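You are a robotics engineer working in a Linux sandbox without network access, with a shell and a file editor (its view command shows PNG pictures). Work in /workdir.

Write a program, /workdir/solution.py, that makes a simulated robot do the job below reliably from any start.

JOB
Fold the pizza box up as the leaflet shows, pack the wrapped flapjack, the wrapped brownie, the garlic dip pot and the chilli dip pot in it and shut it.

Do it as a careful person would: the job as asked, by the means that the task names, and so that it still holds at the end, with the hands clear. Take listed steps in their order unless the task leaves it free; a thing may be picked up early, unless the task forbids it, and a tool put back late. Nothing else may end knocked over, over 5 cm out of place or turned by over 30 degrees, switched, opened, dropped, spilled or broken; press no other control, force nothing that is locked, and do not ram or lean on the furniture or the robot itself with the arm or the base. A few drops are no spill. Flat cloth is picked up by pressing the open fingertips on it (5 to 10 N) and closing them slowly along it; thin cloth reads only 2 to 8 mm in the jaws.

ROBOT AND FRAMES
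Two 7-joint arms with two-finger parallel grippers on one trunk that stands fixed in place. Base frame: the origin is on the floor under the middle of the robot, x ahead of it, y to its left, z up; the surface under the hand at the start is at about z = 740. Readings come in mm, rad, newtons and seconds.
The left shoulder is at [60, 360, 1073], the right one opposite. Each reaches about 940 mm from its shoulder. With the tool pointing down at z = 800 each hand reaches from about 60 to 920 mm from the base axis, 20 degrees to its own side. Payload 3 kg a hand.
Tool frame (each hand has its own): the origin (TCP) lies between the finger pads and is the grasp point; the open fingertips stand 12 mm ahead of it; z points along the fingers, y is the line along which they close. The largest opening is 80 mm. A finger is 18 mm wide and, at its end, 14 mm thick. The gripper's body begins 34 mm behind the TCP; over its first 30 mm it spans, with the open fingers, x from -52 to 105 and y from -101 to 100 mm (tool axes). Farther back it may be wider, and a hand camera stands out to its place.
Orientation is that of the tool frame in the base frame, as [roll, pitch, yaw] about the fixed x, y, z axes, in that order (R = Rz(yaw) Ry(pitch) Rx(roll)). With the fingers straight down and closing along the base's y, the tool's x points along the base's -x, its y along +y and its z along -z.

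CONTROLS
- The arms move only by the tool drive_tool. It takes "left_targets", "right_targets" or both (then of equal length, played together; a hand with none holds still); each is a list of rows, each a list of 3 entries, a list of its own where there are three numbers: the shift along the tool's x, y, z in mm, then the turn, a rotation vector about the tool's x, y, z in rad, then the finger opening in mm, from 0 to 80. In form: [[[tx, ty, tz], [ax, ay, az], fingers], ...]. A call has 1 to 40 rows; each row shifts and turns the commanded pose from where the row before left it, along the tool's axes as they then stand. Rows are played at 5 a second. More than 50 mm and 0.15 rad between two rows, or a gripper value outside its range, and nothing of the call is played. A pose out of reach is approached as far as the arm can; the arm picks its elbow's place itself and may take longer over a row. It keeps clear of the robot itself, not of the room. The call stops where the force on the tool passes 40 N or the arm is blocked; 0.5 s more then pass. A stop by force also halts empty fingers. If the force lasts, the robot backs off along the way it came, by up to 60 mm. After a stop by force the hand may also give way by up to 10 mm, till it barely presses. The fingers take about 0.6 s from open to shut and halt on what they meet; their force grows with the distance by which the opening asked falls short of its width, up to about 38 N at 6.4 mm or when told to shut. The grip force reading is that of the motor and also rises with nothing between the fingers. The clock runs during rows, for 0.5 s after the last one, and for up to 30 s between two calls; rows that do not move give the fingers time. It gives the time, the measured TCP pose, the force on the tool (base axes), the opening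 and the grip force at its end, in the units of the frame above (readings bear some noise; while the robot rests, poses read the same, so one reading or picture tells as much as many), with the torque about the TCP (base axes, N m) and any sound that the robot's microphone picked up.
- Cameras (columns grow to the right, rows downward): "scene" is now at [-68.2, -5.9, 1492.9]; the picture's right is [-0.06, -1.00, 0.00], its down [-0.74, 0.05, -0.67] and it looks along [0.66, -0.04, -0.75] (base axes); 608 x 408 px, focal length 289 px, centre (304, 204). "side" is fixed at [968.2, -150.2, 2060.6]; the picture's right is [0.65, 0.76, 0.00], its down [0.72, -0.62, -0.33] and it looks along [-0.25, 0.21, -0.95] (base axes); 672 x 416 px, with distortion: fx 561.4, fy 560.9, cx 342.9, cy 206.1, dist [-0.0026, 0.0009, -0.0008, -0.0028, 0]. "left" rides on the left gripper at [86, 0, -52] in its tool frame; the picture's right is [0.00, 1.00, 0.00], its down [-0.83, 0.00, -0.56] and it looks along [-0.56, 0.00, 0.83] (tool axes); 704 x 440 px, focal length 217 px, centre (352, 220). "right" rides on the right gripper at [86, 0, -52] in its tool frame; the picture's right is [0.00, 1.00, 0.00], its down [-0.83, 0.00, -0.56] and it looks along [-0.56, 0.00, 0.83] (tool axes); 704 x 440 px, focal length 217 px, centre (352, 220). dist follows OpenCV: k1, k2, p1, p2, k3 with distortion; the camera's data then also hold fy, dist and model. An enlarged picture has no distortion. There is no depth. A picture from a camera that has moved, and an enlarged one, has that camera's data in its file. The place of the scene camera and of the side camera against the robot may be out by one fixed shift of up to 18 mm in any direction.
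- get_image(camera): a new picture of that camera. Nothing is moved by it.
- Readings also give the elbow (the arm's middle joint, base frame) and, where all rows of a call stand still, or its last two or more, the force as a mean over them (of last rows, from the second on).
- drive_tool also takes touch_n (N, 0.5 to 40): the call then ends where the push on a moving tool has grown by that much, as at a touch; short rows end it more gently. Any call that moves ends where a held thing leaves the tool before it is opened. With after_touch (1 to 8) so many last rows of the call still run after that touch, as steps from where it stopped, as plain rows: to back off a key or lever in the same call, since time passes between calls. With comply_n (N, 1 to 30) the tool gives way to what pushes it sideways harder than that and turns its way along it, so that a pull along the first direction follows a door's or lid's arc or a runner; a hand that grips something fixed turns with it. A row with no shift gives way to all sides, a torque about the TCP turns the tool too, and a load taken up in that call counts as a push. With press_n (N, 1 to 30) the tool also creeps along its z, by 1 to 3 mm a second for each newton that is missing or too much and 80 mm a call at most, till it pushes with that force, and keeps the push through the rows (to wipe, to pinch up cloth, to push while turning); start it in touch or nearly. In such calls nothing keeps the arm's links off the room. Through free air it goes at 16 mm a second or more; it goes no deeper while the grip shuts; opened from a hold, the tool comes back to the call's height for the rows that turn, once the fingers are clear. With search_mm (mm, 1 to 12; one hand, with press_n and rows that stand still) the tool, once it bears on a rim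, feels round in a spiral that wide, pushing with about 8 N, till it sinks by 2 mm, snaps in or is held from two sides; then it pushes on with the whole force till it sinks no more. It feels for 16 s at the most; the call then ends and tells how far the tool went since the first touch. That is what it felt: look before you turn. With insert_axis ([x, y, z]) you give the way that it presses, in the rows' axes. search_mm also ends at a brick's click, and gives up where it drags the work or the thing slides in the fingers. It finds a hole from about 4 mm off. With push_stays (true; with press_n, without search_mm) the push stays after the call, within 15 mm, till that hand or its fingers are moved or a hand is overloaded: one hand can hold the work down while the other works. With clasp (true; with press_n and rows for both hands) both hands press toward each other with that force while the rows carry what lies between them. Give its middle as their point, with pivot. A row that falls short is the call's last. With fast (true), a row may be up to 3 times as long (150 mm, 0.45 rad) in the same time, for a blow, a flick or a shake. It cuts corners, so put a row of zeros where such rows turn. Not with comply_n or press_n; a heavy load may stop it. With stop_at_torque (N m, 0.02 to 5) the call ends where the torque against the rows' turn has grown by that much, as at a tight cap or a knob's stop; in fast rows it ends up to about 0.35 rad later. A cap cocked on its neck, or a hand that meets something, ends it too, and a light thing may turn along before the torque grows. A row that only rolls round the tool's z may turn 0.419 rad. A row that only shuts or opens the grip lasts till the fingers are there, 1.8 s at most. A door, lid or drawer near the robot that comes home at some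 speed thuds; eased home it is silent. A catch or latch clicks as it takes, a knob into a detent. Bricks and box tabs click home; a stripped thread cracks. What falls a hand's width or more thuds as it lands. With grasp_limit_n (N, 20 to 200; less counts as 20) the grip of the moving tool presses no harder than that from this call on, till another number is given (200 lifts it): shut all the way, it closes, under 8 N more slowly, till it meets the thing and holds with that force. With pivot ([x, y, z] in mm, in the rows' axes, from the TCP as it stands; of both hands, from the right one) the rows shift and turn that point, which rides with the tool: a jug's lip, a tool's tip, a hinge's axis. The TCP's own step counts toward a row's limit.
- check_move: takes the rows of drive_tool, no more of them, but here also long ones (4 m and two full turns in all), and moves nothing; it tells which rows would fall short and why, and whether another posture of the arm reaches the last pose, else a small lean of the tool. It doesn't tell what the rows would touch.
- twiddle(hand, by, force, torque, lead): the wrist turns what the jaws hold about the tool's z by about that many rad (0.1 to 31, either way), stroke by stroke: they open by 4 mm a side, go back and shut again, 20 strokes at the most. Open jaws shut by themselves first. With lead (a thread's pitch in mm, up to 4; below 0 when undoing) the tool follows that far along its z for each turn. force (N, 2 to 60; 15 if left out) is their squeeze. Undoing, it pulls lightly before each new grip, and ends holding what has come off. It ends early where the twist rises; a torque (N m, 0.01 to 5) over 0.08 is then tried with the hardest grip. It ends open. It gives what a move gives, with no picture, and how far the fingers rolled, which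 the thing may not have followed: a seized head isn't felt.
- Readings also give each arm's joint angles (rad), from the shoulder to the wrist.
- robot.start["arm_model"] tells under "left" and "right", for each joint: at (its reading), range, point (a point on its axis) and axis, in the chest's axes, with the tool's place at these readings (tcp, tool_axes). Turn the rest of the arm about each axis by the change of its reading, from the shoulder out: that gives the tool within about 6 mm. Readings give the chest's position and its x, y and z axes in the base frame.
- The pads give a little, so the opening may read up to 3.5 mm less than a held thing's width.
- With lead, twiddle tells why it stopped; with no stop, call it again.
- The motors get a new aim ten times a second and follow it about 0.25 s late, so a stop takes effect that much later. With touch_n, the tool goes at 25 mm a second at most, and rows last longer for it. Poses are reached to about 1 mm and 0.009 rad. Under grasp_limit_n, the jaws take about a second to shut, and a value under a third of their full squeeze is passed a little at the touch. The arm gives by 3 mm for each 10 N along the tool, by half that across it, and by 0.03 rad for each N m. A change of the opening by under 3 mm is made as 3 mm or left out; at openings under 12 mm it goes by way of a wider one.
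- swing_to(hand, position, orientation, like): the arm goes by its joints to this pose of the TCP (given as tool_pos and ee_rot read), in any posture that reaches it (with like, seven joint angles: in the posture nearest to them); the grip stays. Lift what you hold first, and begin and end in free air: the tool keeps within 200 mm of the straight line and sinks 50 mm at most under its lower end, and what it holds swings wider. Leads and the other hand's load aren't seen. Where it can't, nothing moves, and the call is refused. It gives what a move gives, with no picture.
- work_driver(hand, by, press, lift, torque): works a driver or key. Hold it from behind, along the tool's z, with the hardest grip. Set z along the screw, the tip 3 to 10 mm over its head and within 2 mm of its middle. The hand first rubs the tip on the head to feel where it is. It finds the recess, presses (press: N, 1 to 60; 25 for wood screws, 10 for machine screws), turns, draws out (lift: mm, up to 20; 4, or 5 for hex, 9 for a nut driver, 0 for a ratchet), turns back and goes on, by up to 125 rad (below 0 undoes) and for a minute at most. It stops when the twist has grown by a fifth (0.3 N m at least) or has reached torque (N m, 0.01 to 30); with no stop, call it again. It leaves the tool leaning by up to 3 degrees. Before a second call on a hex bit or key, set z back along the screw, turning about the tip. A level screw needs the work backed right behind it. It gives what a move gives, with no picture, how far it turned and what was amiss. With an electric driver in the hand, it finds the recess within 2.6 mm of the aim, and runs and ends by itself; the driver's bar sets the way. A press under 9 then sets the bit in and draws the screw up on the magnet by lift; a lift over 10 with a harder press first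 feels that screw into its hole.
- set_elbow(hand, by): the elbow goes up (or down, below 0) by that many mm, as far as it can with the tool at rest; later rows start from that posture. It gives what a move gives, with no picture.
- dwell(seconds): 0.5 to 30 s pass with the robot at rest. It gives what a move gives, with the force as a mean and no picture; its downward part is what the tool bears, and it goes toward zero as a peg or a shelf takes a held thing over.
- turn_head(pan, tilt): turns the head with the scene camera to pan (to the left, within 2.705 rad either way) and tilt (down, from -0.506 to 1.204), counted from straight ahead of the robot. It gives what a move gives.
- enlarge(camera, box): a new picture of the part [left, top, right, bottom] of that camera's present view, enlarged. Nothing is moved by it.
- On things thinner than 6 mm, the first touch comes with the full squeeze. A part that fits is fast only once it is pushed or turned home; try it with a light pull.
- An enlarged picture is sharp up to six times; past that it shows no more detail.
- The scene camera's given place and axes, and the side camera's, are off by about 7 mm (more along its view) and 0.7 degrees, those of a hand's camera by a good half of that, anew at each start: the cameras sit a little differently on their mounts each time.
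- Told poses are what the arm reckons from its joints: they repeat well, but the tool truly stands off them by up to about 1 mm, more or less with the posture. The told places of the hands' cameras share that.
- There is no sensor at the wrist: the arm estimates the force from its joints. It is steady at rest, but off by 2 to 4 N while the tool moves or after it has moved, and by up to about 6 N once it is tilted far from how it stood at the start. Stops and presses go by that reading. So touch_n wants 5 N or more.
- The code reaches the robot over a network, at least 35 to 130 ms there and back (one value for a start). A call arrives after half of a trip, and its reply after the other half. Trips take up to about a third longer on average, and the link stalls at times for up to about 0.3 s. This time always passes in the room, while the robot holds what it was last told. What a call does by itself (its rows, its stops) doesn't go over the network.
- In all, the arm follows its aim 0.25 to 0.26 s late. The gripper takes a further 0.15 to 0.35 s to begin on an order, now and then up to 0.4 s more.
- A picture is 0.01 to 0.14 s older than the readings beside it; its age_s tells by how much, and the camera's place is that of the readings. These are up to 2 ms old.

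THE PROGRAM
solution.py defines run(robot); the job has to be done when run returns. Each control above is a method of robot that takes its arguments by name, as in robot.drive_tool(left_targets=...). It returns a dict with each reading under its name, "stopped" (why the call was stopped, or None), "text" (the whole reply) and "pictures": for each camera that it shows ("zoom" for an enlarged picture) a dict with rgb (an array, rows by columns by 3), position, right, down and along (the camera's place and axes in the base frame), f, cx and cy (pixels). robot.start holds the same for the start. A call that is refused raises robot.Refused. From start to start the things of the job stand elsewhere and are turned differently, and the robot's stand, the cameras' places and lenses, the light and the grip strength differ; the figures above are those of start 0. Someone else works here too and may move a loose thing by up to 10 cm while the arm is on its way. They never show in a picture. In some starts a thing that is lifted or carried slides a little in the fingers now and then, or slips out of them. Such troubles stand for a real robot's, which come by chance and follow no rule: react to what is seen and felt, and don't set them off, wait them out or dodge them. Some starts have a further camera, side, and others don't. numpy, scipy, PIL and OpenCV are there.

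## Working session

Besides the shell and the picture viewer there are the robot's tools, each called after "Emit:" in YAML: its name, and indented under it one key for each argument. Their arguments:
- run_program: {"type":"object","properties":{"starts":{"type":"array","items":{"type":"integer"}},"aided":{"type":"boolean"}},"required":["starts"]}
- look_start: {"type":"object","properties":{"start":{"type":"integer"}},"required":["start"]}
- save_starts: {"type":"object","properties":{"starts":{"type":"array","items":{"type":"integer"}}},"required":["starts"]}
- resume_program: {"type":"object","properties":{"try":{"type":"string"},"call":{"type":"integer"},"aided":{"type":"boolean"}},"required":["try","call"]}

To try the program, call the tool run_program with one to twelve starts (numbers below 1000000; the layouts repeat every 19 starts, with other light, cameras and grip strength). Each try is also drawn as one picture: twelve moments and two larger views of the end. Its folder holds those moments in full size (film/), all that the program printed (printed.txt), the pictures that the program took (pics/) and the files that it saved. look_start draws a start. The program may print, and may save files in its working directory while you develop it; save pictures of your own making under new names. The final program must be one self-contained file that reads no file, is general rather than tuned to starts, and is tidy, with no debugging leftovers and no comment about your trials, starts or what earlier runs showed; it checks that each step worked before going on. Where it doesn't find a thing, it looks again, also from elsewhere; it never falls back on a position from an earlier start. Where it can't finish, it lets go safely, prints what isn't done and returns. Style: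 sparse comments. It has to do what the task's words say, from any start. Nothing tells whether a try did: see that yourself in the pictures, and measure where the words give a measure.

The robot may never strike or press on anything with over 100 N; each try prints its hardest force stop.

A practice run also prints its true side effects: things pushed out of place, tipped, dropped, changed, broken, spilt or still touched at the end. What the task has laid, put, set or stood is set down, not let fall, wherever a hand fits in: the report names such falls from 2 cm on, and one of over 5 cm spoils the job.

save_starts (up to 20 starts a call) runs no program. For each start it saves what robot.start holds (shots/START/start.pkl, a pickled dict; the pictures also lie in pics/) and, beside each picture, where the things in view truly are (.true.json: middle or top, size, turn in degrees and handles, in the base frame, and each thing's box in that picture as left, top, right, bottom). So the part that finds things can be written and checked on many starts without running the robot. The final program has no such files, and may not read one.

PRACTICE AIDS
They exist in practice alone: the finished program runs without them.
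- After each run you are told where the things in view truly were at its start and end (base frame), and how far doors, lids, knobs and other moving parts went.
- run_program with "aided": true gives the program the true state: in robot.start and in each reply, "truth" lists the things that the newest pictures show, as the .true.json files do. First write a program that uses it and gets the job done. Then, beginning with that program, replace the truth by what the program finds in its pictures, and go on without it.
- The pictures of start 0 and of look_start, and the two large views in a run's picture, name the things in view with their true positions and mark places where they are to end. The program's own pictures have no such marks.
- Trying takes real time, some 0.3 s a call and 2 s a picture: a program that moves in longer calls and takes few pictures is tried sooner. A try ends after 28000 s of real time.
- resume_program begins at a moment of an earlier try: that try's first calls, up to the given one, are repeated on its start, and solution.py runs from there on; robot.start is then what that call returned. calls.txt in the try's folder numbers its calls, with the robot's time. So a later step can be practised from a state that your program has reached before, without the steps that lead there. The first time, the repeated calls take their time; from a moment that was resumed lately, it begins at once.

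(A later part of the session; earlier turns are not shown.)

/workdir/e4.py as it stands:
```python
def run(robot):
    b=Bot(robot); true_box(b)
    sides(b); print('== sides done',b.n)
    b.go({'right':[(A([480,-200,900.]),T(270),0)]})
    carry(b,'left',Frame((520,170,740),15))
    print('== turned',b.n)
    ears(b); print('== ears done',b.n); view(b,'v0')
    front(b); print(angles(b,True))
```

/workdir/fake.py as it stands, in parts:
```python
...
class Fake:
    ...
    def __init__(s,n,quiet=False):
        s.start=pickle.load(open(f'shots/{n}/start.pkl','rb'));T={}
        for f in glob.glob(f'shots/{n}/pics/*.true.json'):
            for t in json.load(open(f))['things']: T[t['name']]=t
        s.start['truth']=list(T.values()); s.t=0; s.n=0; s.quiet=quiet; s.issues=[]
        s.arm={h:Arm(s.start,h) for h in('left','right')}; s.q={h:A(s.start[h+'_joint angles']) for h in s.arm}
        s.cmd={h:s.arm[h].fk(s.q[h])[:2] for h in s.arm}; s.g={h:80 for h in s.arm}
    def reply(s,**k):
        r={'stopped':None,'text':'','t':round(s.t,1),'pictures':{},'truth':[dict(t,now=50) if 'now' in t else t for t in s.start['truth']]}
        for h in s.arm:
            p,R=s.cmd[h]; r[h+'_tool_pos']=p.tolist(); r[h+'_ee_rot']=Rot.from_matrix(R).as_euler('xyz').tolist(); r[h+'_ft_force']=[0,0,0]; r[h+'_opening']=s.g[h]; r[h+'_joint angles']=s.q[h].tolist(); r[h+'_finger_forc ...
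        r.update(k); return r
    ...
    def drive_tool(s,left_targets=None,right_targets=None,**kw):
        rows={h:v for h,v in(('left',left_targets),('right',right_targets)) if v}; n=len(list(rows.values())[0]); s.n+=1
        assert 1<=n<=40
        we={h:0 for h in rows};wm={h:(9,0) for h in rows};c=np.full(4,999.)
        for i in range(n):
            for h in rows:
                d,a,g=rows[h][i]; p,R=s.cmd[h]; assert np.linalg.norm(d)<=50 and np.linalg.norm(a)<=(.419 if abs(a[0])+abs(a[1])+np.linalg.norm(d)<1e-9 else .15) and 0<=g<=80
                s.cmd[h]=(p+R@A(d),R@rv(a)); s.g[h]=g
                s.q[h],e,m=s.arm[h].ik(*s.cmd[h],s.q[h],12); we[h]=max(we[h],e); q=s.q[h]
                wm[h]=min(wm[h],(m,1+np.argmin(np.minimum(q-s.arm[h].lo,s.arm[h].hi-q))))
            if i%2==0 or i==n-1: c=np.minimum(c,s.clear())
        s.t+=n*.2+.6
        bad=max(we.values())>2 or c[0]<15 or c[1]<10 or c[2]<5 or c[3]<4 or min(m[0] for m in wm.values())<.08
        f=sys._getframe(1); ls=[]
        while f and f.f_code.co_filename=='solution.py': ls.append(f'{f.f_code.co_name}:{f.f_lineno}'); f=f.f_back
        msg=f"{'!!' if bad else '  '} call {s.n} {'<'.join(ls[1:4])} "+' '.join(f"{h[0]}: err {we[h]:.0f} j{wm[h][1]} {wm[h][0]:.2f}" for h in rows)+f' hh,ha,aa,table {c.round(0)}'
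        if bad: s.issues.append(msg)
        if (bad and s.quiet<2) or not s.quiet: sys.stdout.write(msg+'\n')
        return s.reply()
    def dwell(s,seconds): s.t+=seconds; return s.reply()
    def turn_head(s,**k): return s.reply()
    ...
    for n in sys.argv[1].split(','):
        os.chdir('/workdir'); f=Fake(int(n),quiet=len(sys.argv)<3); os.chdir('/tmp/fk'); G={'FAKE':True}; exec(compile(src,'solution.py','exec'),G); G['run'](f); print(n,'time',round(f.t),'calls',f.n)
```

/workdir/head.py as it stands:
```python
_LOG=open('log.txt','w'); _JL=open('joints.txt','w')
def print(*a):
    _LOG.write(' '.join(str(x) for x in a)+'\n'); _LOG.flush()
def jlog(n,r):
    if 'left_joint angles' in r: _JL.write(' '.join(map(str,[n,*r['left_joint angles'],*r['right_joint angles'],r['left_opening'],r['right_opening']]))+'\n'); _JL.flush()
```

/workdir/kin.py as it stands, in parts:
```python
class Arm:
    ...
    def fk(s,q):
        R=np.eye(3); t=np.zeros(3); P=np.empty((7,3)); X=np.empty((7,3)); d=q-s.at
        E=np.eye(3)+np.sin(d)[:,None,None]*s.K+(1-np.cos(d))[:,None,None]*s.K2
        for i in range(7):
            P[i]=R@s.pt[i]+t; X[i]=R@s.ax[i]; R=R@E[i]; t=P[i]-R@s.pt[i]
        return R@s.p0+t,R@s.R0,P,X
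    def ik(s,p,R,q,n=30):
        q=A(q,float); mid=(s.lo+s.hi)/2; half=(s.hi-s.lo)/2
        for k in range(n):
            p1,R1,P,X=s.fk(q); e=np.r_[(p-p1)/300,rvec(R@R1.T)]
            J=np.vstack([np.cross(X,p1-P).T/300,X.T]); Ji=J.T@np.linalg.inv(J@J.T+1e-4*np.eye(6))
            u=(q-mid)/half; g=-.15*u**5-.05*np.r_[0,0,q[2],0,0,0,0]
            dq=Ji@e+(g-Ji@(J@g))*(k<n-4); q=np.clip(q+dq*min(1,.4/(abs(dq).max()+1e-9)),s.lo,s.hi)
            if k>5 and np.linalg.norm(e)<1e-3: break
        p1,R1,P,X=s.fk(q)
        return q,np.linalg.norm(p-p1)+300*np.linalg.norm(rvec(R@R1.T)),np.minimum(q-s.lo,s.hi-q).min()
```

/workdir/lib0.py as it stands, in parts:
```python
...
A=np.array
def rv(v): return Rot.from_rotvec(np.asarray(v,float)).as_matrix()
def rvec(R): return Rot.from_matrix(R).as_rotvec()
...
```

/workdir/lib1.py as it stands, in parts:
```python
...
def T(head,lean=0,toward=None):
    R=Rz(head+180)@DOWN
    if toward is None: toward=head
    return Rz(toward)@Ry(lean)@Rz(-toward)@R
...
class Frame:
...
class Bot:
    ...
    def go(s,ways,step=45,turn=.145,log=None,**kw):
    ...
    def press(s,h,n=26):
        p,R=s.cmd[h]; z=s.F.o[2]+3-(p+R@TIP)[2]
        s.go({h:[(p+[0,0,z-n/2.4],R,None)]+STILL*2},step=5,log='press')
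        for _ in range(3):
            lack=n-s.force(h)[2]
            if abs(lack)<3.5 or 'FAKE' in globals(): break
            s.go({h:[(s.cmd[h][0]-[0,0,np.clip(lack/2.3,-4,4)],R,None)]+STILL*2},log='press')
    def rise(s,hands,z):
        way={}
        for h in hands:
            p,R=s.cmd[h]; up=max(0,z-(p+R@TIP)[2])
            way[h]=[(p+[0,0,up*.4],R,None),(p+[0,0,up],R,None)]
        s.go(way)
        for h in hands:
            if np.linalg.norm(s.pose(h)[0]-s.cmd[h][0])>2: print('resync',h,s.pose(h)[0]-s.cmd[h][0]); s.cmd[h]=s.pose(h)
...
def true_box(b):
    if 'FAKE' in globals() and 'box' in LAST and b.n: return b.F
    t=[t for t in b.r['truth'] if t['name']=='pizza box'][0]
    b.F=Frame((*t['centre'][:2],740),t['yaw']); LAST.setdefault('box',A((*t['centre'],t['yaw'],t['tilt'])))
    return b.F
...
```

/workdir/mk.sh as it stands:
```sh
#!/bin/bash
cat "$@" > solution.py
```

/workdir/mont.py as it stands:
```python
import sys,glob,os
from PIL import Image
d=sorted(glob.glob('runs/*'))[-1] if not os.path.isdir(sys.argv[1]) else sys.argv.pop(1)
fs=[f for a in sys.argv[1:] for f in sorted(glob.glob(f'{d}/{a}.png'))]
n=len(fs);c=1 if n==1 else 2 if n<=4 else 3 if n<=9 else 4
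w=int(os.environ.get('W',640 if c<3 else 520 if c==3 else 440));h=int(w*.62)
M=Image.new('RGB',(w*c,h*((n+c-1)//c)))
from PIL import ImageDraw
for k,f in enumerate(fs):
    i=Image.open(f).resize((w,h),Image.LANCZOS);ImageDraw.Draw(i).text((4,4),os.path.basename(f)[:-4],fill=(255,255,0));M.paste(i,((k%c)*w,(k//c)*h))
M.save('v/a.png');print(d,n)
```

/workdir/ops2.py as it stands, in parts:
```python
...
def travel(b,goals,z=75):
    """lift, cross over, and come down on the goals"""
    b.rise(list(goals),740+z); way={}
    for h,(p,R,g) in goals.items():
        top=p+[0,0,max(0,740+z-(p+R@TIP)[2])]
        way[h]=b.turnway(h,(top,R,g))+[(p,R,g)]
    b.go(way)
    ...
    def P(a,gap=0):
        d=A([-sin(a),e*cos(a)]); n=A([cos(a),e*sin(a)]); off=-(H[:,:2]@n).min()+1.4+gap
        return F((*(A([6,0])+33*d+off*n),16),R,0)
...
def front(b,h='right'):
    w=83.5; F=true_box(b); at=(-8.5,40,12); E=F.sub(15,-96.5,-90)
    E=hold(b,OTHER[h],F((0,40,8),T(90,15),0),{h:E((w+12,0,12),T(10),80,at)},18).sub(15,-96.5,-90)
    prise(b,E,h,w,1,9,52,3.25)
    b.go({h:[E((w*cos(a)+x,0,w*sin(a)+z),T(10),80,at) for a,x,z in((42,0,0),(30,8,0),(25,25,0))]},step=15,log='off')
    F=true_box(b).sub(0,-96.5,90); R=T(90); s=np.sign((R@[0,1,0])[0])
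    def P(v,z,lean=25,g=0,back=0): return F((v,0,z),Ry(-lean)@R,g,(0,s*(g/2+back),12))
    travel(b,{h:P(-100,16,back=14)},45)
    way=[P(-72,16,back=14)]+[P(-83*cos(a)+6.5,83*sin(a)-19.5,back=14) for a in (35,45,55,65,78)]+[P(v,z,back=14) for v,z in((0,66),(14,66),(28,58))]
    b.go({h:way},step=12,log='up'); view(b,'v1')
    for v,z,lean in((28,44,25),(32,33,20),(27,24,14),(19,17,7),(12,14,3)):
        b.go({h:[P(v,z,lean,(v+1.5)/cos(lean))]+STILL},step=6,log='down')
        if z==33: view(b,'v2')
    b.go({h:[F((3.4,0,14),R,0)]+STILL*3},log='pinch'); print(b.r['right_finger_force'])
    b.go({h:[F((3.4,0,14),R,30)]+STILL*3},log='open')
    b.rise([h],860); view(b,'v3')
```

```bash
cd /workdir && cat > /tmp/ns.py <<'EOF'
import pickle,glob,sys
exec(open('lib0.py').read()); exec(open('kin.py').read())
np.set_printoptions(precision=2)
for d in ('runs/028_start7','runs/032_start13'):
    n=d.split('start')[1]; st=pickle.load(open(f'shots/{n}/start.pkl','rb')); J=np.loadtxt(d+'/joints.txt')
    for k,h in enumerate(('left','right')):
        arm=Arm(st,h); q0=A(st[h+'_joint angles']); last=q0*9; print(d,h,q0, 'lo',arm.lo,'hi',arm.hi) if d.endswith('7') else None
        for row in J:
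            q=row[1+7*k:8+7*k]
            if abs(q-last).max()<.35: continue
            last=q; p,R,P,X=arm.fk(q); Jm=np.vstack([np.cross(X,p-P).T/300,X.T]); nv=np.linalg.svd(Jm)[2][-1]; nv*=np.sign(nv[2])
            qf=arm.ik(p,R,q,60)[0]
            print(int(row[0]),h[0],q,'n',nv,'dq0 %.2f'%(nv@(q-q0)),'mid %.2f'%(nv@(q-(arm.lo+arm.hi)/2)),'elb y %.0f fake %.0f'%(P[3][1],arm.fk(qf)[2][3][1]))
EOF
python3 /tmp/ns.py
```

```text
runs/028_start7 left [ 0.26 -0.07  0.1   2.29  0.01  0.92  0.35] lo [-2.86 -1.73 -2.86  0.1  -2.86 -0.58 -3.65] hi [2.86 1.73 2.86 3.04 2.86 3.12 2.08]
1 l [ 0.26 -0.07  0.1   2.29  0.01  0.92  0.35] n [-0.71 -0.01  0.7  -0.    0.06  0.   -0.05] dq0 0.00 mid -0.16 elb y 337 fake 338
3 l [ 0.13  0.62  0.13  2.1  -0.2   0.43 -1.15] n [-0.49  0.04  0.44 -0.02 -0.62  0.05  0.43] dq0 -0.43 mid -0.07 elb y 317 fake 315
8 l [-0.13  0.8   0.16  1.74 -0.19  0.61 -1.61] n [-0.47  0.06  0.5  -0.02 -0.62  0.06  0.38] dq0 -0.36 mid -0.05 elb y 384 fake 382
33 l [-0.33  0.53  0.51  1.94  0.15  0.69 -1.57] n [-0.54  0.15  0.57  0.01 -0.5  -0.04  0.33] dq0 -0.05 mid 0.25 elb y 394 fake 386
36 l [ 0.31  0.62 -0.03  2.1   0.04  0.43  0.27] n [-0.49 -0.01  0.44  0.01 -0.62 -0.01  0.43] dq0 -0.14 mid 0.27 elb y 285 fake 286
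38 l [ 0.12  0.53  0.22  2.33 -0.35  0.3  -0.66] n [-0.48  0.06  0.39 -0.04 -0.63  0.08  0.46] dq0 -0.14 mid 0.23 elb y 316 fake 314
41 l [ 0.74  0.16 -0.29  2.96  0.15 -0.31  0.12] n [-0.54 -0.02  0.64 -0.01  0.42 -0.01 -0.35] dq0 -0.37 mid -0.84 elb y 290 fake 291
45 l [ 0.16  0.46 -0.26  2.82 -0.42 -0.51  0.16] n [-0.47 -0.07  0.54  0.05  0.48  0.07 -0.49] dq0 -0.37 mid -0.98 elb y 347 fake 352
50 l [ 1.04  0.47 -0.2   2.7   0.42 -0.33  0.26] n [-0.3  -0.01  0.41 -0.06  0.63 -0.04 -0.58] dq0 -0.03 mid -0.75 elb y 181 fake 182
runs/028_start7 right [ 0.1  -0.31  0.13  2.37  0.05  1.08  0.21] lo [-2.86 -1.73 -2.86  0.1  -2.86 -0.58 -3.65] hi [2.86 1.73 2.86 3.04 2.86 3.12 2.08]
1 r [ 0.35 -0.    0.15  2.58 -0.    0.56 -1.07] n [-0.71 -0.    0.71  0.    0.   -0.   -0.  ] dq0 -0.16 mid -0.14 elb y -321 fake -321
8 r [ 0.54  1.28  0.26  0.92  0.05  0.76 -1.01] n [-0.3   0.07  0.55  0.01 -0.72 -0.01  0.28] dq0 -0.29 mid -0.02 elb y -175 fake -172
24 r [ 0.53  1.38  0.13  0.65 -0.14  1.12 -1.16] n [-0.25  0.04  0.64 -0.02 -0.7   0.04  0.18] dq0 -0.12 mid 0.05 elb y -186 fake -185
32 r [ 0.32  1.11  0.31  1.17  0.06  0.74 -1.36] n [-0.35  0.1   0.54  0.01 -0.69 -0.02  0.32] dq0 -0.36 mid -0.06 elb y -235 fake -231
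34 r [ 0.22  0.    0.27  2.58  0.01  0.56 -1.09] n [-0.71  0.    0.71  0.   -0.   -0.   -0.  ] dq0 0.01 mid 0.03 elb y -321 fake -321
41 r [ 0.58  1.37  0.43  0.69 -0.27  1.25 -2.14] n [-0.24  0.12  0.65 -0.03 -0.69  0.07  0.18] dq0 0.15 mid 0.28 elb y -153 fake -150
1 l [ 0.25 -0.1   0.08  2.31  0.01  0.93  0.32] n [-0.71 -0.01  0.7  -0.    0.09  0.   -0.07] dq0 0.00 mid -0.19 elb y 342 fake 342
2 l [-0.04  0.87  0.21  1.6  -0.25  0.69 -1.98] n [-0.45  0.08  0.52 -0.03 -0.62  0.08  0.35] dq0 -0.38 mid -0.12 elb y 354 fake 350
18 l [-0.23  0.7   0.42  2.03  0.04  0.59 -2.01] n [-0.48  0.14  0.45  0.   -0.61 -0.01  0.41] dq0 -0.47 mid -0.11 elb y 387 fake 381
1 r [ 0.1  -0.04  0.08  2.31  0.    0.88  0.18] n [-0.71 -0.    0.7  -0.    0.04  0.   -0.03] dq0 0.00 mid -0.04 elb y -346 fake -346
2 r [ 0.46  0.94  0.26  1.62 -0.24  0.32 -0.24] n [-0.34  0.08  0.35 -0.03 -0.73  0.07  0.47] dq0 -0.01 mid 0.38 elb y -206 fake -204
24 r [ 0.38  0.84  0.26  1.64 -0.32  0.71 -0.46] n [-0.46  0.1   0.53 -0.03 -0.61  0.1   0.35] dq0 0.03 mid 0.29 elb y -233 fake -229
26 r [ 0.3   0.9   0.34  1.71 -0.29  0.28 -0.5 ] n [-0.33  0.1   0.32 -0.04 -0.73  0.07  0.49] dq0 -0.02 mid 0.37 elb y -246 fake -244
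29 r [ 0.08  0.54  0.52  2.02 -0.21  0.35 -0.56] n [-0.45  0.14  0.43 -0.03 -0.63  0.05  0.44] dq0 0.07 mid 0.43 elb y -302 fake -297
```

```bash
cd /workdir && cat > /tmp/ns.py <<'EOF'
import pickle,glob,sys
exec(open('lib0.py').read()); exec(open('kin.py').read())
from scipy.spatial.transform import Slerp
np.set_printoptions(precision=2)
def track(arm,q,p,R,w,k,ref):
    p0,R0,_,_=arm.fk(q); v=rvec(R@R0.T); n=int(max(np.linalg.norm(p-p0)/20,np.linalg.norm(v)/.07))+2
    for i in range(1,n+3):
        u=min(1,i/n); pt=p0+(p-p0)*u; Rt=rv(v*u)@R0
        for it in range(2):
            p1,R1,P,X=arm.fk(q); e=np.r_[(pt-p1)/300,rvec(Rt@R1.T)]
            J=np.vstack([np.cross(X,p1-P).T/300,X.T]); W=np.diag(w); Ji=W@J.T@np.linalg.inv(J@W@J.T+1e-5*np.eye(6))
            g=k*(ref-q); q=q+Ji@e+(g-Ji@(J@g))
    return q
for d in ('runs/028_start7','runs/032_start13','runs/030_start13'):
    n=d.split('start')[1]; st=pickle.load(open(f'shots/{n}/start.pkl','rb')); J=np.loadtxt(d+'/joints.txt')
    for k,h in enumerate(('left','right')):
        arm=Arm(st,h); q0=A(st[h+'_joint angles']); mid=(arm.lo+arm.hi)/2
        for name,w,kk,ref in (('pinv',np.ones(7),0,q0),('q0 .02',np.ones(7),.02,q0),('mid .02',np.ones(7),.02,mid),('w7',A([1,1,1,1,1,1,10.]),0,q0),('w7 q0',A([1,1,1,1,1,1,10.]),.02,q0)):
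            q=q0.copy(); err=[]
            for row in J:
                qr=row[1+7*k:8+7*k]; p,R,P,X=arm.fk(qr); q=track(arm,q,p,R,w,kk,ref); err.append(arm.fk(q)[2][3][1]-P[3][1])
            print(d[5:],h,name,'elbow y err mean %.0f rms %.0f'%(np.mean(err),np.std(err)),end=' | ')
        print()
EOF
python3 /tmp/ns.py | sed 's/elbow y err//g'
```

```text
028_start7 left pinv  mean 3 rms 5 | 028_start7 left q0 .02  mean 20 rms 14 | 028_start7 left mid .02  mean 3 rms 13 | 028_start7 left w7  mean -20 rms 15 | 028_start7 left w7 q0  mean -19 rms 19 | 
028_start7 right pinv  mean 1 rms 1 | 028_start7 right q0 .02  mean -3 rms 5 | 028_start7 right mid .02  mean 0 rms 2 | 028_start7 right w7  mean -1 rms 2 | 028_start7 right w7 q0  mean 2 rms 3 | 
032_start13 left pinv  mean 5 rms 1 | 032_start13 left q0 .02  mean 30 rms 10 | 032_start13 left mid .02  mean 9 rms 3 | 032_start13 left w7  mean -34 rms 7 | 032_start13 left w7 q0  mean -35 rms 9 | 
032_start13 right pinv  mean -2 rms 0 | 032_start13 right q0 .02  mean -0 rms 1 | 032_start13 right mid .02  mean 21 rms 6 | 032_start13 right w7  mean 9 rms 5 | 032_start13 right w7 q0  mean 13 rms 5 | 
030_start13 left pinv  mean -5 rms 3 | 030_start13 left q0 .02  mean 31 rms 9 | 030_start13 left mid .02  mean 8 rms 6 | 030_start13 left w7  mean -1 rms 32 | 030_start13 left w7 q0  mean -3 rms 31 | 
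030_start13 right pinv  mean -1 rms 0 | 030_start13 right q0 .02  mean -1 rms 0 | 030_start13 right mid .02  mean 22 rms 6 | 030_start13 right w7  mean 3 rms 1 | 030_start13 right w7 q0  mean 8 rms 2 | 
```

```bash
cd /workdir && python3 - <<'EOF'
s=open('kin.py').read()
s=s.replace("u=(q-mid)/half; g=-.15*u**5-.05*np.r_[0,0,q[2],0,0,0,0]","u=(q-mid)/half; g=-np.sign(u)*np.clip(abs(u)-.9,0,1)")
s=s.replace("if k>5 and np.linalg.norm(e)<1e-3: break","if np.linalg.norm(e)<3e-4: break")
s+='''    def swivel(s,q,by):
        """move along the arm's self-motion; positive turns joint 3 up"""
        p,R,_,_=s.fk(q)
        for _ in range(int(abs(by)/.05)):
            p1,_,P,X=s.fk(q); n=np.linalg.svd(np.vstack([np.cross(X,p1-P).T/300,X.T]))[2][-1]
            q=s.ik(p,R,q+n*np.sign(n[2]*by)*.05,5)[0]
        return q
'''
open('kin.py','w').write(s)
s=open('fake.py').read()
s=s.replace("    def dwell(s,seconds)","""    def swing_to(s,hand,position,orientation,like=None):
        s.n+=1; s.t+=3; s.cmd[hand]=(A(position),Rot.from_euler('xyz',orientation).as_matrix()); s.q[hand],e,m=s.arm[hand].ik(*s.cmd[hand],A(like),40); assert e<2; return s.reply()
    def dwell(s,seconds)""")
s=s.replace("        s.cmd={h:s.arm[h].fk","        for h,v in zip(s.arm,os.environ.get('SW','0,0').split(',')): s.q[h]=s.arm[h].swivel(s.q[h],float(v))\n        s.low=np.full(4,999.)\n        s.cmd={h:s.arm[h].fk")
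s=s.replace("        s.t+=n*.2+.6\n","        s.t+=n*.2+.6; s.low=np.minimum(s.low,c)\n")
s=s.replace("print(n,'time',round(f.t),'calls',f.n)","print(n,'time',round(f.t),'calls',f.n,'low',f.low.round(),'issues',len(f.issues))")
open('fake.py','w').write(s)
EOF
for sw in 0,0 -0.6,0.6 -1.2,1.2 -1.8,1.8 0.6,-0.6; do echo SW $sw; SW=$sw python3 fake.py 7 | tail -1; done; SW=-1.2,1.2 python3 fake.py 7
```

```text
SW 0,0
7 time 137 calls 63 low [ 2. 30.  2.  9.] issues 7
SW -0.6,0.6
7 time 137 calls 63 low [ 2. 16.  9.  9.] issues 6
SW -1.2,1.2
7 time 137 calls 63 low [  2. -23.   5.   9.] issues 8
SW -1.8,1.8
7 time 137 calls 63 low [  2. -39. -67.   9.] issues 39
SW 0.6,-0.6
7 time 137 calls 63 low [ 2. 30.  6.  9.] issues 7
!! call 55 front:193<run:207 r: err 0 j2 0.80 hh,ha,aa,table [42.  4. 55.  9.]
!! call 56 front:195<run:207 r: err 0 j2 0.81 hh,ha,aa,table [37.  8. 54. 23.]
!! call 58 front:195<run:207 r: err 0 j2 0.85 hh,ha,aa,table [10. 26. 33. 23.]
!! call 59 front:195<run:207 r: err 0 j2 0.88 hh,ha,aa,table [ 3. 34. 22. 23.]
!! call 60 front:195<run:207 r: err 0 j2 0.89 hh,ha,aa,table [ 2. 29. 13. 23.]
!! call 61 front:197<run:207 r: err 0 j2 0.89 hh,ha,aa,table [ 4. 25.  5. 23.]
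!! call 62 front:198<run:207 r: err 0 j2 0.89 hh,ha,aa,table [ 4. 25.  5. 23.]
!! call 63 rise:92<front:199<run:207 r: err 0 j2 0.98 hh,ha,aa,table [ 11. -23.   6.  23.]
7 time 137 calls 63 low [  2. -23.   5.   9.] issues 8
```

```bash
cd /workdir && sed -i "s/F((0,40,8),T(90,15),0),{h:E/F((-40,48,8),T(90,15),0),{h:E/; s/F=true_box(b).sub(0,-96.5,90); R=T(90)/F=true_box(b).sub(20,-96.5,90); R=T(90)/" ops2.py && ./mk.sh head.py lib1.py ops2.py e4.py && python3 fake.py 7
```

```text
!! call 33 travel:131<ear:163<ears:183 l: err 0 j4 0.05 hh,ha,aa,table [ 98. 115.  93.  32.]
7 time 137 calls 63 low [20. 45. 13.  9.] issues 1
```

Emit:
run_program:
  starts: [7]
  aided: true

```text
start 7: the program crashed; ended at 39 s after 20 calls; force stops 0; side effects: pizza box is still touched; pizza box left side is still touched; picture: runs/033_start7/film.png
truly, at the start (base frame, mm): pizza box middle [605.0, 203.0, 741.0], turned 90.0 degrees; wrapped flapjack middle [553.0, -177.0, 761.0], turned -30.0 degrees; pizza box inside top [603.0, 203.0, 743.0], turned 90.0 degrees; wrapped brownie middle [591.0, -110.0, 763.0], turned -30.0 degrees; garlic dip pot middle [476.0, -226.0, 765.0], turned -30.0 degrees; chilli dip pot middle [549.0, -268.0, 765.0], turned -30.0 degrees; pizza box back wall middle [488.0, 202.0, 741.0], turned to 0.0 degrees (shut 90.0, open 0.0); pizza box left back ear middle [489.0, 91.0, 741.0], turned to 0.0 degrees (shut 90.0, open 0.0); pizza box left side middle [605.0, 92.0, 741.0], turned to 0.0 degrees (shut 90.0, open 0.0); pizza box right back ear middle [489.0, 313.0, 741.0], turned to 0.0 degrees (shut 90.0, open 0.0); pizza box right side middle [604.0, 314.0, 741.0], turned to 0.0 degrees (shut 90.0, open 0.0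); pizza box lid middle [377.0, 202.0, 741.0], turned to 0.0 degrees (shut 90.0, open 0.0); pizza box left lid wing middle [375.0, 100.0, 741.0], turned to 0.0 degrees (shut 90.0, open 0.0); pizza box front wall middle [721.0, 203.0, 741.0], turned to -0.0 degrees (shut 90.0, open 0.0); pizza box right lid wing middle [374.0, 304.0, 741.0], turned to 0.0 degrees (shut 90.0, open 0.0); pizza box left front ear middle [722.0, 92.0, 741.0], turned to 0.0 degrees (shut 90.0, open 0.0)
truly, at the end (base frame, mm): pizza box middle [609.0, 203.0, 741.0], turned 92.0 degrees; wrapped flapjack middle [553.0, -177.0, 761.0], turned -30.0 degrees; pizza box inside top [607.0, 203.0, 743.0], turned 92.0 degrees; wrapped brownie middle [591.0, -110.0, 763.0], turned -30.0 degrees; garlic dip pot middle [476.0, -226.0, 765.0], turned -30.0 degrees; chilli dip pot middle [549.0, -268.0, 765.0], turned -30.0 degrees; pizza box left front ear middle [729.0, 96.0, 742.0], turned to 0.0 degrees (shut 90.0, open 0.0); pizza box front wall middle [725.0, 207.0, 742.0], turned to 0.0 degrees (shut 90.0, open 0.0); pizza box wall top middle [748.0, 207.0, 742.0], turned to -0.0 degrees (shut 90.0, open 0.0); pizza box right front ear middle [724.0, 303.0, 760.0], turned to -1.0 degrees (shut 90.0, open 0.0); pizza box inner wall middle [770.0, 208.0, 742.0], turned to -0.0 degrees (shut 90.0, open 0.0); pizza box right side middle [606.0, 299.0, 761.0], turned to 77.2 degrees (shut 90.0, open 0.0); pizza box left side middle [612.0, 92.0, 742.0], turned to 0.0 degrees (shut 90.0, open 0.0); pizza box back wall middle [493.0, 200.0, 741.0], turned to 0.0 degrees (shut 90.0, open 0.0); pizza box right back ear middle [491.0, 297.0, 760.0], turned to -1.0 degrees (shut 90.0, open 0.0); pizza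 box left back ear middle [496.0, 90.0, 742.0], turned to 0.0 degrees (shut 90.0, open 0.0)
truly, parts that move: pizza box back wall turns from 90 (shut) to 0 (open) degrees: 0 at the start, 0 to 0 on the way, 0 at the end; pizza box left back ear turns from 90 (shut) to 0 (open) degrees: 0 at the start, 0 to 0 on the way, 0 at the end; pizza box left side turns from 90 (shut) to 0 (open) degrees: 0 at the start, 0 to 0 on the way, 0 at the end; pizza box right back ear turns from 90 (shut) to 0 (open) degrees: 0 at the start, -1 to 0 on the way, -1 at the end; pizza box right side turns from 90 (shut) to 0 (open) degrees: 0 at the start, 0 to 134.7 on the way, 77.2 at the end; pizza box lid turns from 90 (shut) to 0 (open) degrees: 0 at the start, 0 to 0 on the way, 0 at the end; pizza box left lid wing turns from 90 (shut) to 0 (open) degrees: 0 at the start, 0 to 0 on the way, 0 at the end; pizza box front wall turns from 90 (shut) to 0 (open) degrees: -0 at the start, -0 to -0 on the way, 0 at the end
Traceback (most recent call last):
  File "solution.py", line 202, in run
    sides(b); print('== sides done',b.n)
    ~~~~~^^^
  File "solution.py", line 177, in sides
    fold(b,(-91.5,-72,180),'right',39.3,1,-116,140)
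    ~~~~^^^^^^^^^^^^^^^^^^^^^^^^^^^^^^^^^^^^^^^^^^^
  File "solution.py", line 151, in fold
    d=prise(b,F,worker,w,m,20,35)
  File "solution.py", line 142, in prise
    b.go({worker:[P(w-d,-2)]+STILL*2},log=f'push {d:.1f}')
    ~~~~^^^^^^^^^^^^^^^^^^^^^^^^^^^^^^^^^^^^^^^^^^^^^^^^^^
  File "solution.py", line 69, in go
    if any('out of reach' in e for e in extra): raise RuntimeError(str(extra))
                                                ^^^^^^^^^^^^^^^^^^^^^^^^^^^^^^
RuntimeError: ['right hand out of reach, approached as far as the arm can: row 1 (row 1: the arm is stretched; short by 3.0 mm and 0.0 rad)']
```

```bash
cd /workdir && ./L 200; python3 mont.py 'v*'
```

```text
[3 6.1] press r [-24.4 -74.    4.9] e[ 0.  -1.9 10.2] F[-4.1  4.3 16.3] o0   
[4 7.2] press r [-24.3 -74.3   4.9] e[ 0.1 -2.2 11.8] F[-4.1  5.5 19.2] o0   
[5 9.4] push l [ 131.  -113.8    0.5] e[ 6.4 -0.9  2.5] F[13.5 -2.5  3.8] o80 (r F[-4.3  5.5 19.4])   
[6 10.5] push 11.5 l [ 129.1 -114.2    0.8] e[ 8.3 -1.3  2.8] F[14.3 -1.1  4.5] o80 (r F[-6.7  4.4 19.6])   (607.0, 202.0, 741.0, 90.0, 0)
[7 11.7] push 14.9 l [ 127.2 -114.     0.9] e[ 9.7 -1.1  2.9] F[18.6 -2.8  4.5] o80 (r F[-9.   4.1 19.2])   (608.0, 200.0, 741.0, 91.0, 0)
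[8 14.4] lift l [ 113.  -112.8   17.7] e[0.1 0.1 0.3] F[ 0.2 -2.  -1.9] o80 (r F[-7.5 -0.5 18.6])   Rs=4.0
[9 16.5] off l [ 137.8 -113.3    1.8] e[-0.4 -0.4 -1.2] F[-1.5 -2.7  0. ] o80 (r F[-7.8 -0.8 18.5])   
[10 20.4] over l [  70.  -113.9   22.3] e[ 1.8 -1.   2. ] F[3.  0.  3.8] o80 (r F[-9.5 -0.2 18.8])   (608.0, 198.0, 741.0, 91.0, 0) Rs=134.4
[12 26.6] back l [ 129.3 -113.4   37.7] e[-0.8 -0.5 -1.1] F[-2.1 -0.7 -0.3] o80 (r F[-7.8 -1.3 18.3])   Rfe=-1.0 Rs=77.2
[15 32.0] press l [ 24.4 -73.    5.9] e[-0.1 -0.9 11.2] F[-0.9  7.5 23.5] o0   Rbe=-1.0
[16 33.1] press l [ 24.4 -73.1   6. ] e[-0.1 -1.   9.8] F[-1.1  5.6 19.4] o0   
[17 35.5] push r [-130.3 -114.7   -0.5] e[-5.7 -1.9  1.5] F[-12.5  -1.6   3.6] o80 (l F[ 0.6  3.3 18.8])   (608.0, 200.0, 741.0, 92.0, 0)
[18 36.6] push 11.7 r [-128.1 -115.6   -0.6] e[-7.5 -2.7  1.4] F[-15.7  -1.5   3.7] o80 (l F[ 4.6  1.6 18.5])   (609.0, 203.0, 741.0, 92.0, 0)
[19 37.8] push 14.2 r [-127.3 -115.    -0.6] e[-9.2 -2.2  1.4] F[-16.5  -3.5   2.2] o79 (l F[ 5.8  1.9 18.8])   
[20 38.5] push 16.3 r [-127.3 -114.9   -0.6] e[-11.3  -2.1   1.4] F[-16.3  -3.1   2.2] o79 (l F[ 6.   2.  18.8])  ['right hand out of reach, approached as far as the arm can: row 1 (row 1: the arm is Traceback (most recent call last):
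    fh = fp.fileno()
         ^^^^^^^^^
AttributeError: '_idat' object has no attribute 'fileno'

During handling of the above exception, another exception occurred:

Traceback (most recent call last):
  File "/workdir/mont.py", line 11, in <module>
    M.save('v/a.png');print(d,n)
    ~~~~~~^^^^^^^^^^^
ValueError: cannot write empty image
```

```bash
cd /workdir && cat >> ops2.py <<'EOF'
def drag(b,h,to,at=(0,0),head=0,n=12):
    F=b.F; R=T(head)
    travel(b,{h:F((*at,8),R,0)},75); b.press(h,n)
    p,Q=b.cmd[h]; d=A([*to,740])-F.o
    b.go({h:[(p+d,Q,0)]},step=6,log='drag')
    b.rise([h],740+75); b.F=Frame(F.o+d,F.yaw); true_box(b); print(b.F.o,b.F.yaw)
EOF
sed -i "s/    sides(b); print/    drag(b,'left',(560,160)); sides(b); print/" e4.py && ./mk.sh head.py lib1.py ops2.py e4.py && python3 fake.py 7
```

```text
!! call 38 travel:131<ear:163<ears:183 l: err 0 j4 0.02 hh,ha,aa,table [ 98. 115. 105.  32.]
7 time 146 calls 68 low [20. 45. 16.  9.] issues 1
```

Emit:
run_program:
  starts: [7]
  aided: true

```text
start 7: the program ran to its end; ended at 165 s after 89 calls; force stops 2, the hardest at 73 N; side effects: pizza box is still touched; picture: runs/034_start7/film.png
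truly, at the start (base frame, mm): pizza box middle [605.0, 203.0, 741.0], turned 90.0 degrees; wrapped flapjack middle [553.0, -177.0, 761.0], turned -30.0 degrees; pizza box inside top [603.0, 203.0, 743.0], turned 90.0 degrees; wrapped brownie middle [591.0, -110.0, 763.0], turned -30.0 degrees; garlic dip pot middle [476.0, -226.0, 765.0], turned -30.0 degrees; chilli dip pot middle [549.0, -268.0, 765.0], turned -30.0 degrees; pizza box back wall middle [488.0, 202.0, 741.0], turned to 0.0 degrees (shut 90.0, open 0.0); pizza box left back ear middle [489.0, 91.0, 741.0], turned to 0.0 degrees (shut 90.0, open 0.0); pizza box left side middle [605.0, 92.0, 741.0], turned to 0.0 degrees (shut 90.0, open 0.0); pizza box right back ear middle [489.0, 313.0, 741.0], turned to 0.0 degrees (shut 90.0, open 0.0); pizza box right side middle [604.0, 314.0, 741.0], turned to 0.0 degrees (shut 90.0, open 0.0); pizza box lid middle [377.0, 202.0, 741.0], turned to 0.0 degrees (shut 90.0, open 0.0); pizza box left lid wing middle [375.0, 100.0, 741.0], turned to 0.0 degrees (shut 90.0, open 0.0); pizza box front wall middle [721.0, 203.0, 741.0], turned to -0.0 degrees (shut 90.0, open 0.0); pizza box right lid wing middle [374.0, 304.0, 741.0], turned to 0.0 degrees (shut 90.0, open 0.0); pizza box left front ear middle [722.0, 92.0, 741.0], turned to 0.0 degrees (shut 90.0, open 0.0)
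truly, at the end (base frame, mm): pizza box middle [525.0, 172.0, 741.0], turned 15.0 degrees; wrapped flapjack middle [553.0, -177.0, 761.0], turned -30.0 degrees; pizza box inside top [524.0, 174.0, 743.0], turned 15.0 degrees; wrapped brownie middle [580.0, -68.0, 763.0], turned -30.0 degrees; garlic dip pot middle [476.0, -226.0, 765.0], turned -30.0 degrees; chilli dip pot middle [549.0, -268.0, 765.0], turned -30.0 degrees; pizza box left back ear middle [427.0, 242.0, 767.0], turned to 91.9 degrees (shut 90.0, open 0.0); pizza box left side middle [430.0, 147.0, 760.0], turned to 72.3 degrees (shut 90.0, open 0.0); pizza box back wall middle [495.0, 285.0, 741.0], turned to 0.0 degrees (shut 90.0, open 0.0); pizza box right front ear middle [619.0, 101.0, 767.0], turned to 90.5 degrees (shut 90.0, open 0.0); pizza box right back ear middle [574.0, 281.0, 766.0], turned to 91.6 degrees (shut 90.0, open 0.0); pizza box front wall middle [554.0, 60.0, 742.0], turned to 0.0 degrees (shut 90.0, open 0.0); pizza box wall top middle [560.0, 38.0, 742.0], turned to 0.6 degrees (shut 90.0, open 0.0); pizza box left front ear middle [477.0, 64.0, 767.0], turned to 91.2 degrees (shut 90.0, open 0.0); pizza box right side middle [618.0, 197.0, 760.0], turned to 74.2 degrees (shut 90.0, open 0.0); pizza box inner wall middle [566.0, 16.0, 742.0], turned to 0.9 degrees (shut 90.0, open 0.0)
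truly, parts that move: pizza box back wall turns from 90 (shut) to 0 (open) degrees: 0 at the start, 0 to 0.3 on the way, 0 at the end; pizza box left back ear turns from 90 (shut) to 0 (open) degrees: 0 at the start, 0 to 159.1 on the way, 91.9 at the end; pizza box left side turns from 90 (shut) to 0 (open) degrees: 0 at the start, 0 to 132.7 on the way, 72.3 at the end; pizza box right back ear turns from 90 (shut) to 0 (open) degrees: 0 at the start, -1 to 159.1 on the way, 91.6 at the end; pizza box right side turns from 90 (shut) to 0 (open) degrees: 0 at the start, 0 to 134.7 on the way, 74.2 at the end; pizza box lid turns from 90 (shut) to 0 (open) degrees: 0 at the start, 0 to 0 on the way, -0 at the end; pizza box left lid wing turns from 90 (shut) to 0 (open) degrees: 0 at the start, 0 to 0 on the way, 0 at the end; pizza box front wall turns from 90 (shut) to 0 (open) degrees: -0 at the start, -0 to -0 on the way, 0 at the end
```

```bash
cd /workdir && ./L 200; python3 mont.py 'v*' 2>&1 | tail -1
```

```text
[3 5.5] press l [-0.9 -0.4  3.4] e[-0.9 -0.4  5.4] F[-0.2  3.1 14.7] o0   
[4 8.2] drag l [-42.1  42.1   3.3] e[ 0.9 -2.8  5.3] F[ 3.6 -4.3 11. ] o0   (566.0, 163.0, 741.0, 88.0, 0)
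[565. 162. 740.] 88.0
[8 14.6] press r [-25.2 -73.5   5.2] e[-0.6 -1.5 10.5] F[ 0.1 -0.5  1.5] o10 stopped in row 3 (right hand): the force on the tool passed its limit at 40 N (the reading ['stopped in row 3 (right hand):
[9 15.7] press r [-24.9 -73.5   5. ] e[0.2 0.  3.8] F[-1.3  1.9  8.3] o0   
[10 16.8] press r [-24.6 -73.9   4.9] e[ 0.5 -0.4  7.7] F[-2.8  2.5 14.7] o0   
[11 18.1] press r [-24.4 -74.    5.1] e[ 0.7 -0.5 10.2] F[-4.5  4.6 18.6] o0   (566.0, 162.0, 741.0, 88.0, 0)
[12 20.5] push l [ 131.7 -114.4    0.7] e[ 7.1 -1.5  2.7] F[12.8 -0.9  5.9] o80 (r F[-4.5  3.8 18. ])   
[13 21.6] push 11.7 l [ 129.6 -115.     0.4] e[ 9.  -2.1  2.4] F[17.8  0.1  4.4] o80 (r F[-9.1  3.5 19.1])   (567.0, 160.0, 741.0, 88.0, 0)
[14 22.8] push 13.0 l [ 128.7 -114.7    0.6] e[ 9.3 -1.8  2.6] F[18.4 -1.5  4.2] o80 (r F[-10.3   3.1  19.1])   
[15 25.5] lift l [ 114.3 -112.9   17.9] e[-0.2 -0.  -0.2] F[-2.1 -1.7 -2.3] o80 (r F[-7.   1.2 17.1])   (567.0, 158.0, 741.0, 90.0, 0) Rs=4.1
[16 26.8] off l [ 137.5 -113.1    2.8] e[-0.7 -0.2 -0.2] F[ 0.2 -1.2 -0.7] o80 (r F[-8.   1.5 17.8])   
[17 30.8] over l [  69.5 -114.    22.5] e[ 1.4 -1.2  2.2] F[ 4.6 -2.   5.9] o80 (r F[-9.5  2.3 18.2])   (567.0, 156.0, 741.0, 90.0, 0) Rs=134.4
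[19 36.9] back l [ 128.9 -113.    38.4] e[-1.2 -0.2 -0.4] F[-1.6 -2.2 -1.4] o80 (r F[-6.4 -0.2 17.8])   Rfe=-1.0 Rs=77.2 Rbe=-1.0
[22 41.1] press l [ 23.8 -73.3   5.7] e[-0.7 -1.3 11. ] F[-0.8  8.8 23.9] o0   
[23 42.2] press l [ 23.8 -73.4   5.7] e[-0.7 -1.3  9.3] F[-1.   5.9 21.3] o0   
[24 44.6] push r [-130.3 -114.8   -0.4] e[-5.7 -1.9  1.6] F[-12.7  -1.6   4.9] o80 (l F[ 0.4  5.5 21.8])   (567.0, 158.0, 741.0, 90.0, 0)
[25 45.7] push 11.7 r [-128.  -115.7   -0.4] e[-7.4 -2.8  1.6] F[-17.9  -0.3   6. ] o80 (l F[ 4.3  2.8 20.8])   (568.0, 160.0, 741.0, 90.0, 0)
[26 46.9] push 12.9 r [-127.3 -115.8   -0.4] e[-7.9 -2.9  1.6] F[-19.1  -0.7   5.7] o80 (l F[ 5.4  2.5 20.6])   
[27 49.4] lift r [-114.2 -112.1   18.4] e[0.3 0.8 0.3] F[-1.1 -0.6  1.1] o80 (l F[ 8.4  2.6 23.5])   (568.0, 162.0, 741.0, 89.0, 0) Ls=3.7
[28 50.9] off r [-138.6 -112.5    3.4] e[-0.4  0.4  0.4] F[ 0.  -1.1  0.1] o80 (l F[ 7.   0.1 19. ])   
[29 54.9] over r [ -69.2 -113.1   22.9] e[-1.1 -0.3  2.6] F[-6.9 -1.2  5.3] o80 (l F[ 7.4  0.2 19.9])   Ls=131.9
[31 61.1] back r [-130.1 -112.5   39.4] e[0.  0.4 0.6] F[ 0.5 -0.8  0.1] o80 (l F[ 7.1 -0.4 19.7])   Ls=75.9
== sides done 32
[36 70.6] pinch l [92.3 -1.  16. ] e[-0.7 -1.   0. ] F[-0.4 -1.3 -0.8] o3   Rs=89.9
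[37 73.3] carry l [ 33.4 -40.7  16.3] e[ 0.  -1.   0.3] F[-1.  -1.3  1.1] o3   (521.0, 171.0, 742.0, 15.0, 0)
[38 74.9] open l [ 33.2 -40.5  16.3] e[-0.2 -0.6  0.3] F[-0.6 -1.4  1.4] o40   Rs=77.3
== turned 39
[42 81.4] press r [ -0.1 -45.1   4.6] e[-0.1 -0.1  6.6] F[-3.5 -2.6 13.1] o0   
[45 86.3] ear l [67.9 67.9 16.6] e[ 0.1 -1.1  0.6] F[ 0.1 -0.8  0.4] o0 (r F[-2.9 -1.9 12.7])   Rbe=159.1 Rs=74.5

[47 92.0] back l [ 64.5 105.7  16.4] e[ 0.  -0.1  0.4] F[ 1.7 -2.7 -1.2] o0 (r F[-3.1 -3.  13.2])   Rbe=92.5
[50 97.9] ear l [-66.7  67.9  16.3] e[ 1.2 -1.   0.3] F[ 2.4  0.6 -0.3] o0 (r F[-1.  -1.  12.5])   Lbe=159.1 Ls=73.7 Rbe=91.6

[52 103.6] back l [-63.6 104.5  16.3] e[ 0.9 -1.3  0.3] F[ 0.1 -3.  -0.9] o0 (r F[-1.5 -1.8 13.2])   Lbe=92.8 Ls=72.8
[55 108.4] press l [ 0.  43.7  5.1] e[-0.  -1.3  7.1] F[-3.   0.5 16.6] o0   Lbe=91.9
[56 109.6] press l [ 0.1 43.6  5.2] e[ 0.  -1.3  5.1] F[-2.8  0.1 12.5] o0   
[59 114.4] ear r [ 67.  -68.8  16.1] e[-0.8  0.2  0.1] F[-0.3 -1.2  1.4] o0 (l F[-2.4 -0.9 12.5])   (523.0, 172.0, 741.0, 15.0, 0) Rfe=157.5
Rfe=156.7
[61 120.1] back r [  63.8 -105.4   16.4] e[-0.7  0.5  0.4] F[1.3 0.2 0.9] o0 (l F[-1.6 -0.1 12.2])   Rfe=91.2
[64 125.3] ear r [-69.  -69.1  16.7] e[-1.1 -0.1  0.7] F[ 0.5 -1.1  0.3] o0 (l F[-0.9 -0.9 11.7])   Lfe=158.6 Rfe=90.5

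[66 131.2] back r [ -65.2 -106.1   16. ] e[-0.6 -0.2  0. ] F[ 0.  -1.5  1.4] o0 (l F[-0.7 -0.3 12.4])   Lfe=91.5
== ears done 66
[71 137.2] press l [-39.8  47.3   5.4] e[ 0.2 -0.8  9.9] F[-6.5  0.8 24.9] o0   
[72 138.3] press l [-39.7  47.2   5.4] e[ 0.3 -0.8  6.9] F[-5.4  0.4 19.8] o0   
[73 140.3] push r [  55.8 -180.5   -0.4] e[-0.1 -2.5  1.6] F[ 0.9 -7.6  4.5] o80 (l F[-4.8  1.1 20.3])   
[74 144.0] lift r [  55.1 -146.6   64.5] e[-0.7  0.6  0.3] F[ 0.1 -1.6  0.4] o80 (l F[-4.2  0.2 19.1])   In=0.9
[75 145.8] off r [  55.2 -199.3   36.4] e[-0.7 -0.7  1.1] F[-0.7 -0.2  1.2] o80 (l F[-4.3  1.3 20. ])   
[77 150.2]  r [  21.3 -210.    31.1] e[ 1.4 -0.7 21. ] F[ 0.6 -0.8  1. ] o10 stopped in row 14 (right hand): the force on the tool passed its limit at 73 N (the readin ['stopped in row 14 (right hand)
[78 154.4] up r [ 19.5 -81.4  53.3] e[-0.5 -0.4  1.1] F[ 0.9 -0.6  0.3] o0   
[80 155.9] down r [ 18.8 -82.5  38.1] e[-1.2  0.6  0.9] F[ 0.7 -0.9  0.7] o33   
[81 157.1] down r [ 19.2 -80.2  28.1] e[-0.7  0.9  1.1] F[ 0.8 -0.1 -0.7] o36   (525.0, 172.0, 741.0, 15.0, 0)
[83 158.4] down r [ 19.5 -83.1  21.7] e[-0.4  0.6  1.2] F[-0.1 -1.5  0.8] o29   
[84 159.8] down r [ 19.4 -87.5  17.1] e[-0.5  0.   1.3] F[ 0.6  0.3 -0.1] o21   
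[85 160.8] down r [ 19.  -90.9  14.5] e[-1.   0.2  0.9] F[1.1 0.6 1.9] o14   
[86 162.1] pinch r [ 19.5 -92.4  14.9] e[-0.5  0.6  0.9] F[-0.5 -0.6  0.7] o0   
32.6
[87 163.9] open r [ 19.4 -92.3  14.9] e[-0.6  0.6  0.9] F[-0.6 -0.6  1.1] o30   
(525.0, 172.0, 741.0, 15.0, 0) Lbe=91.9 Ls=72.3 Bw=0.0 Rfe=90.5 Rbe=91.6 Fw=0.0 Top=0.6 Lfe=91.2 Rs=74.2 In=0.9
runs/034_start7 4
```

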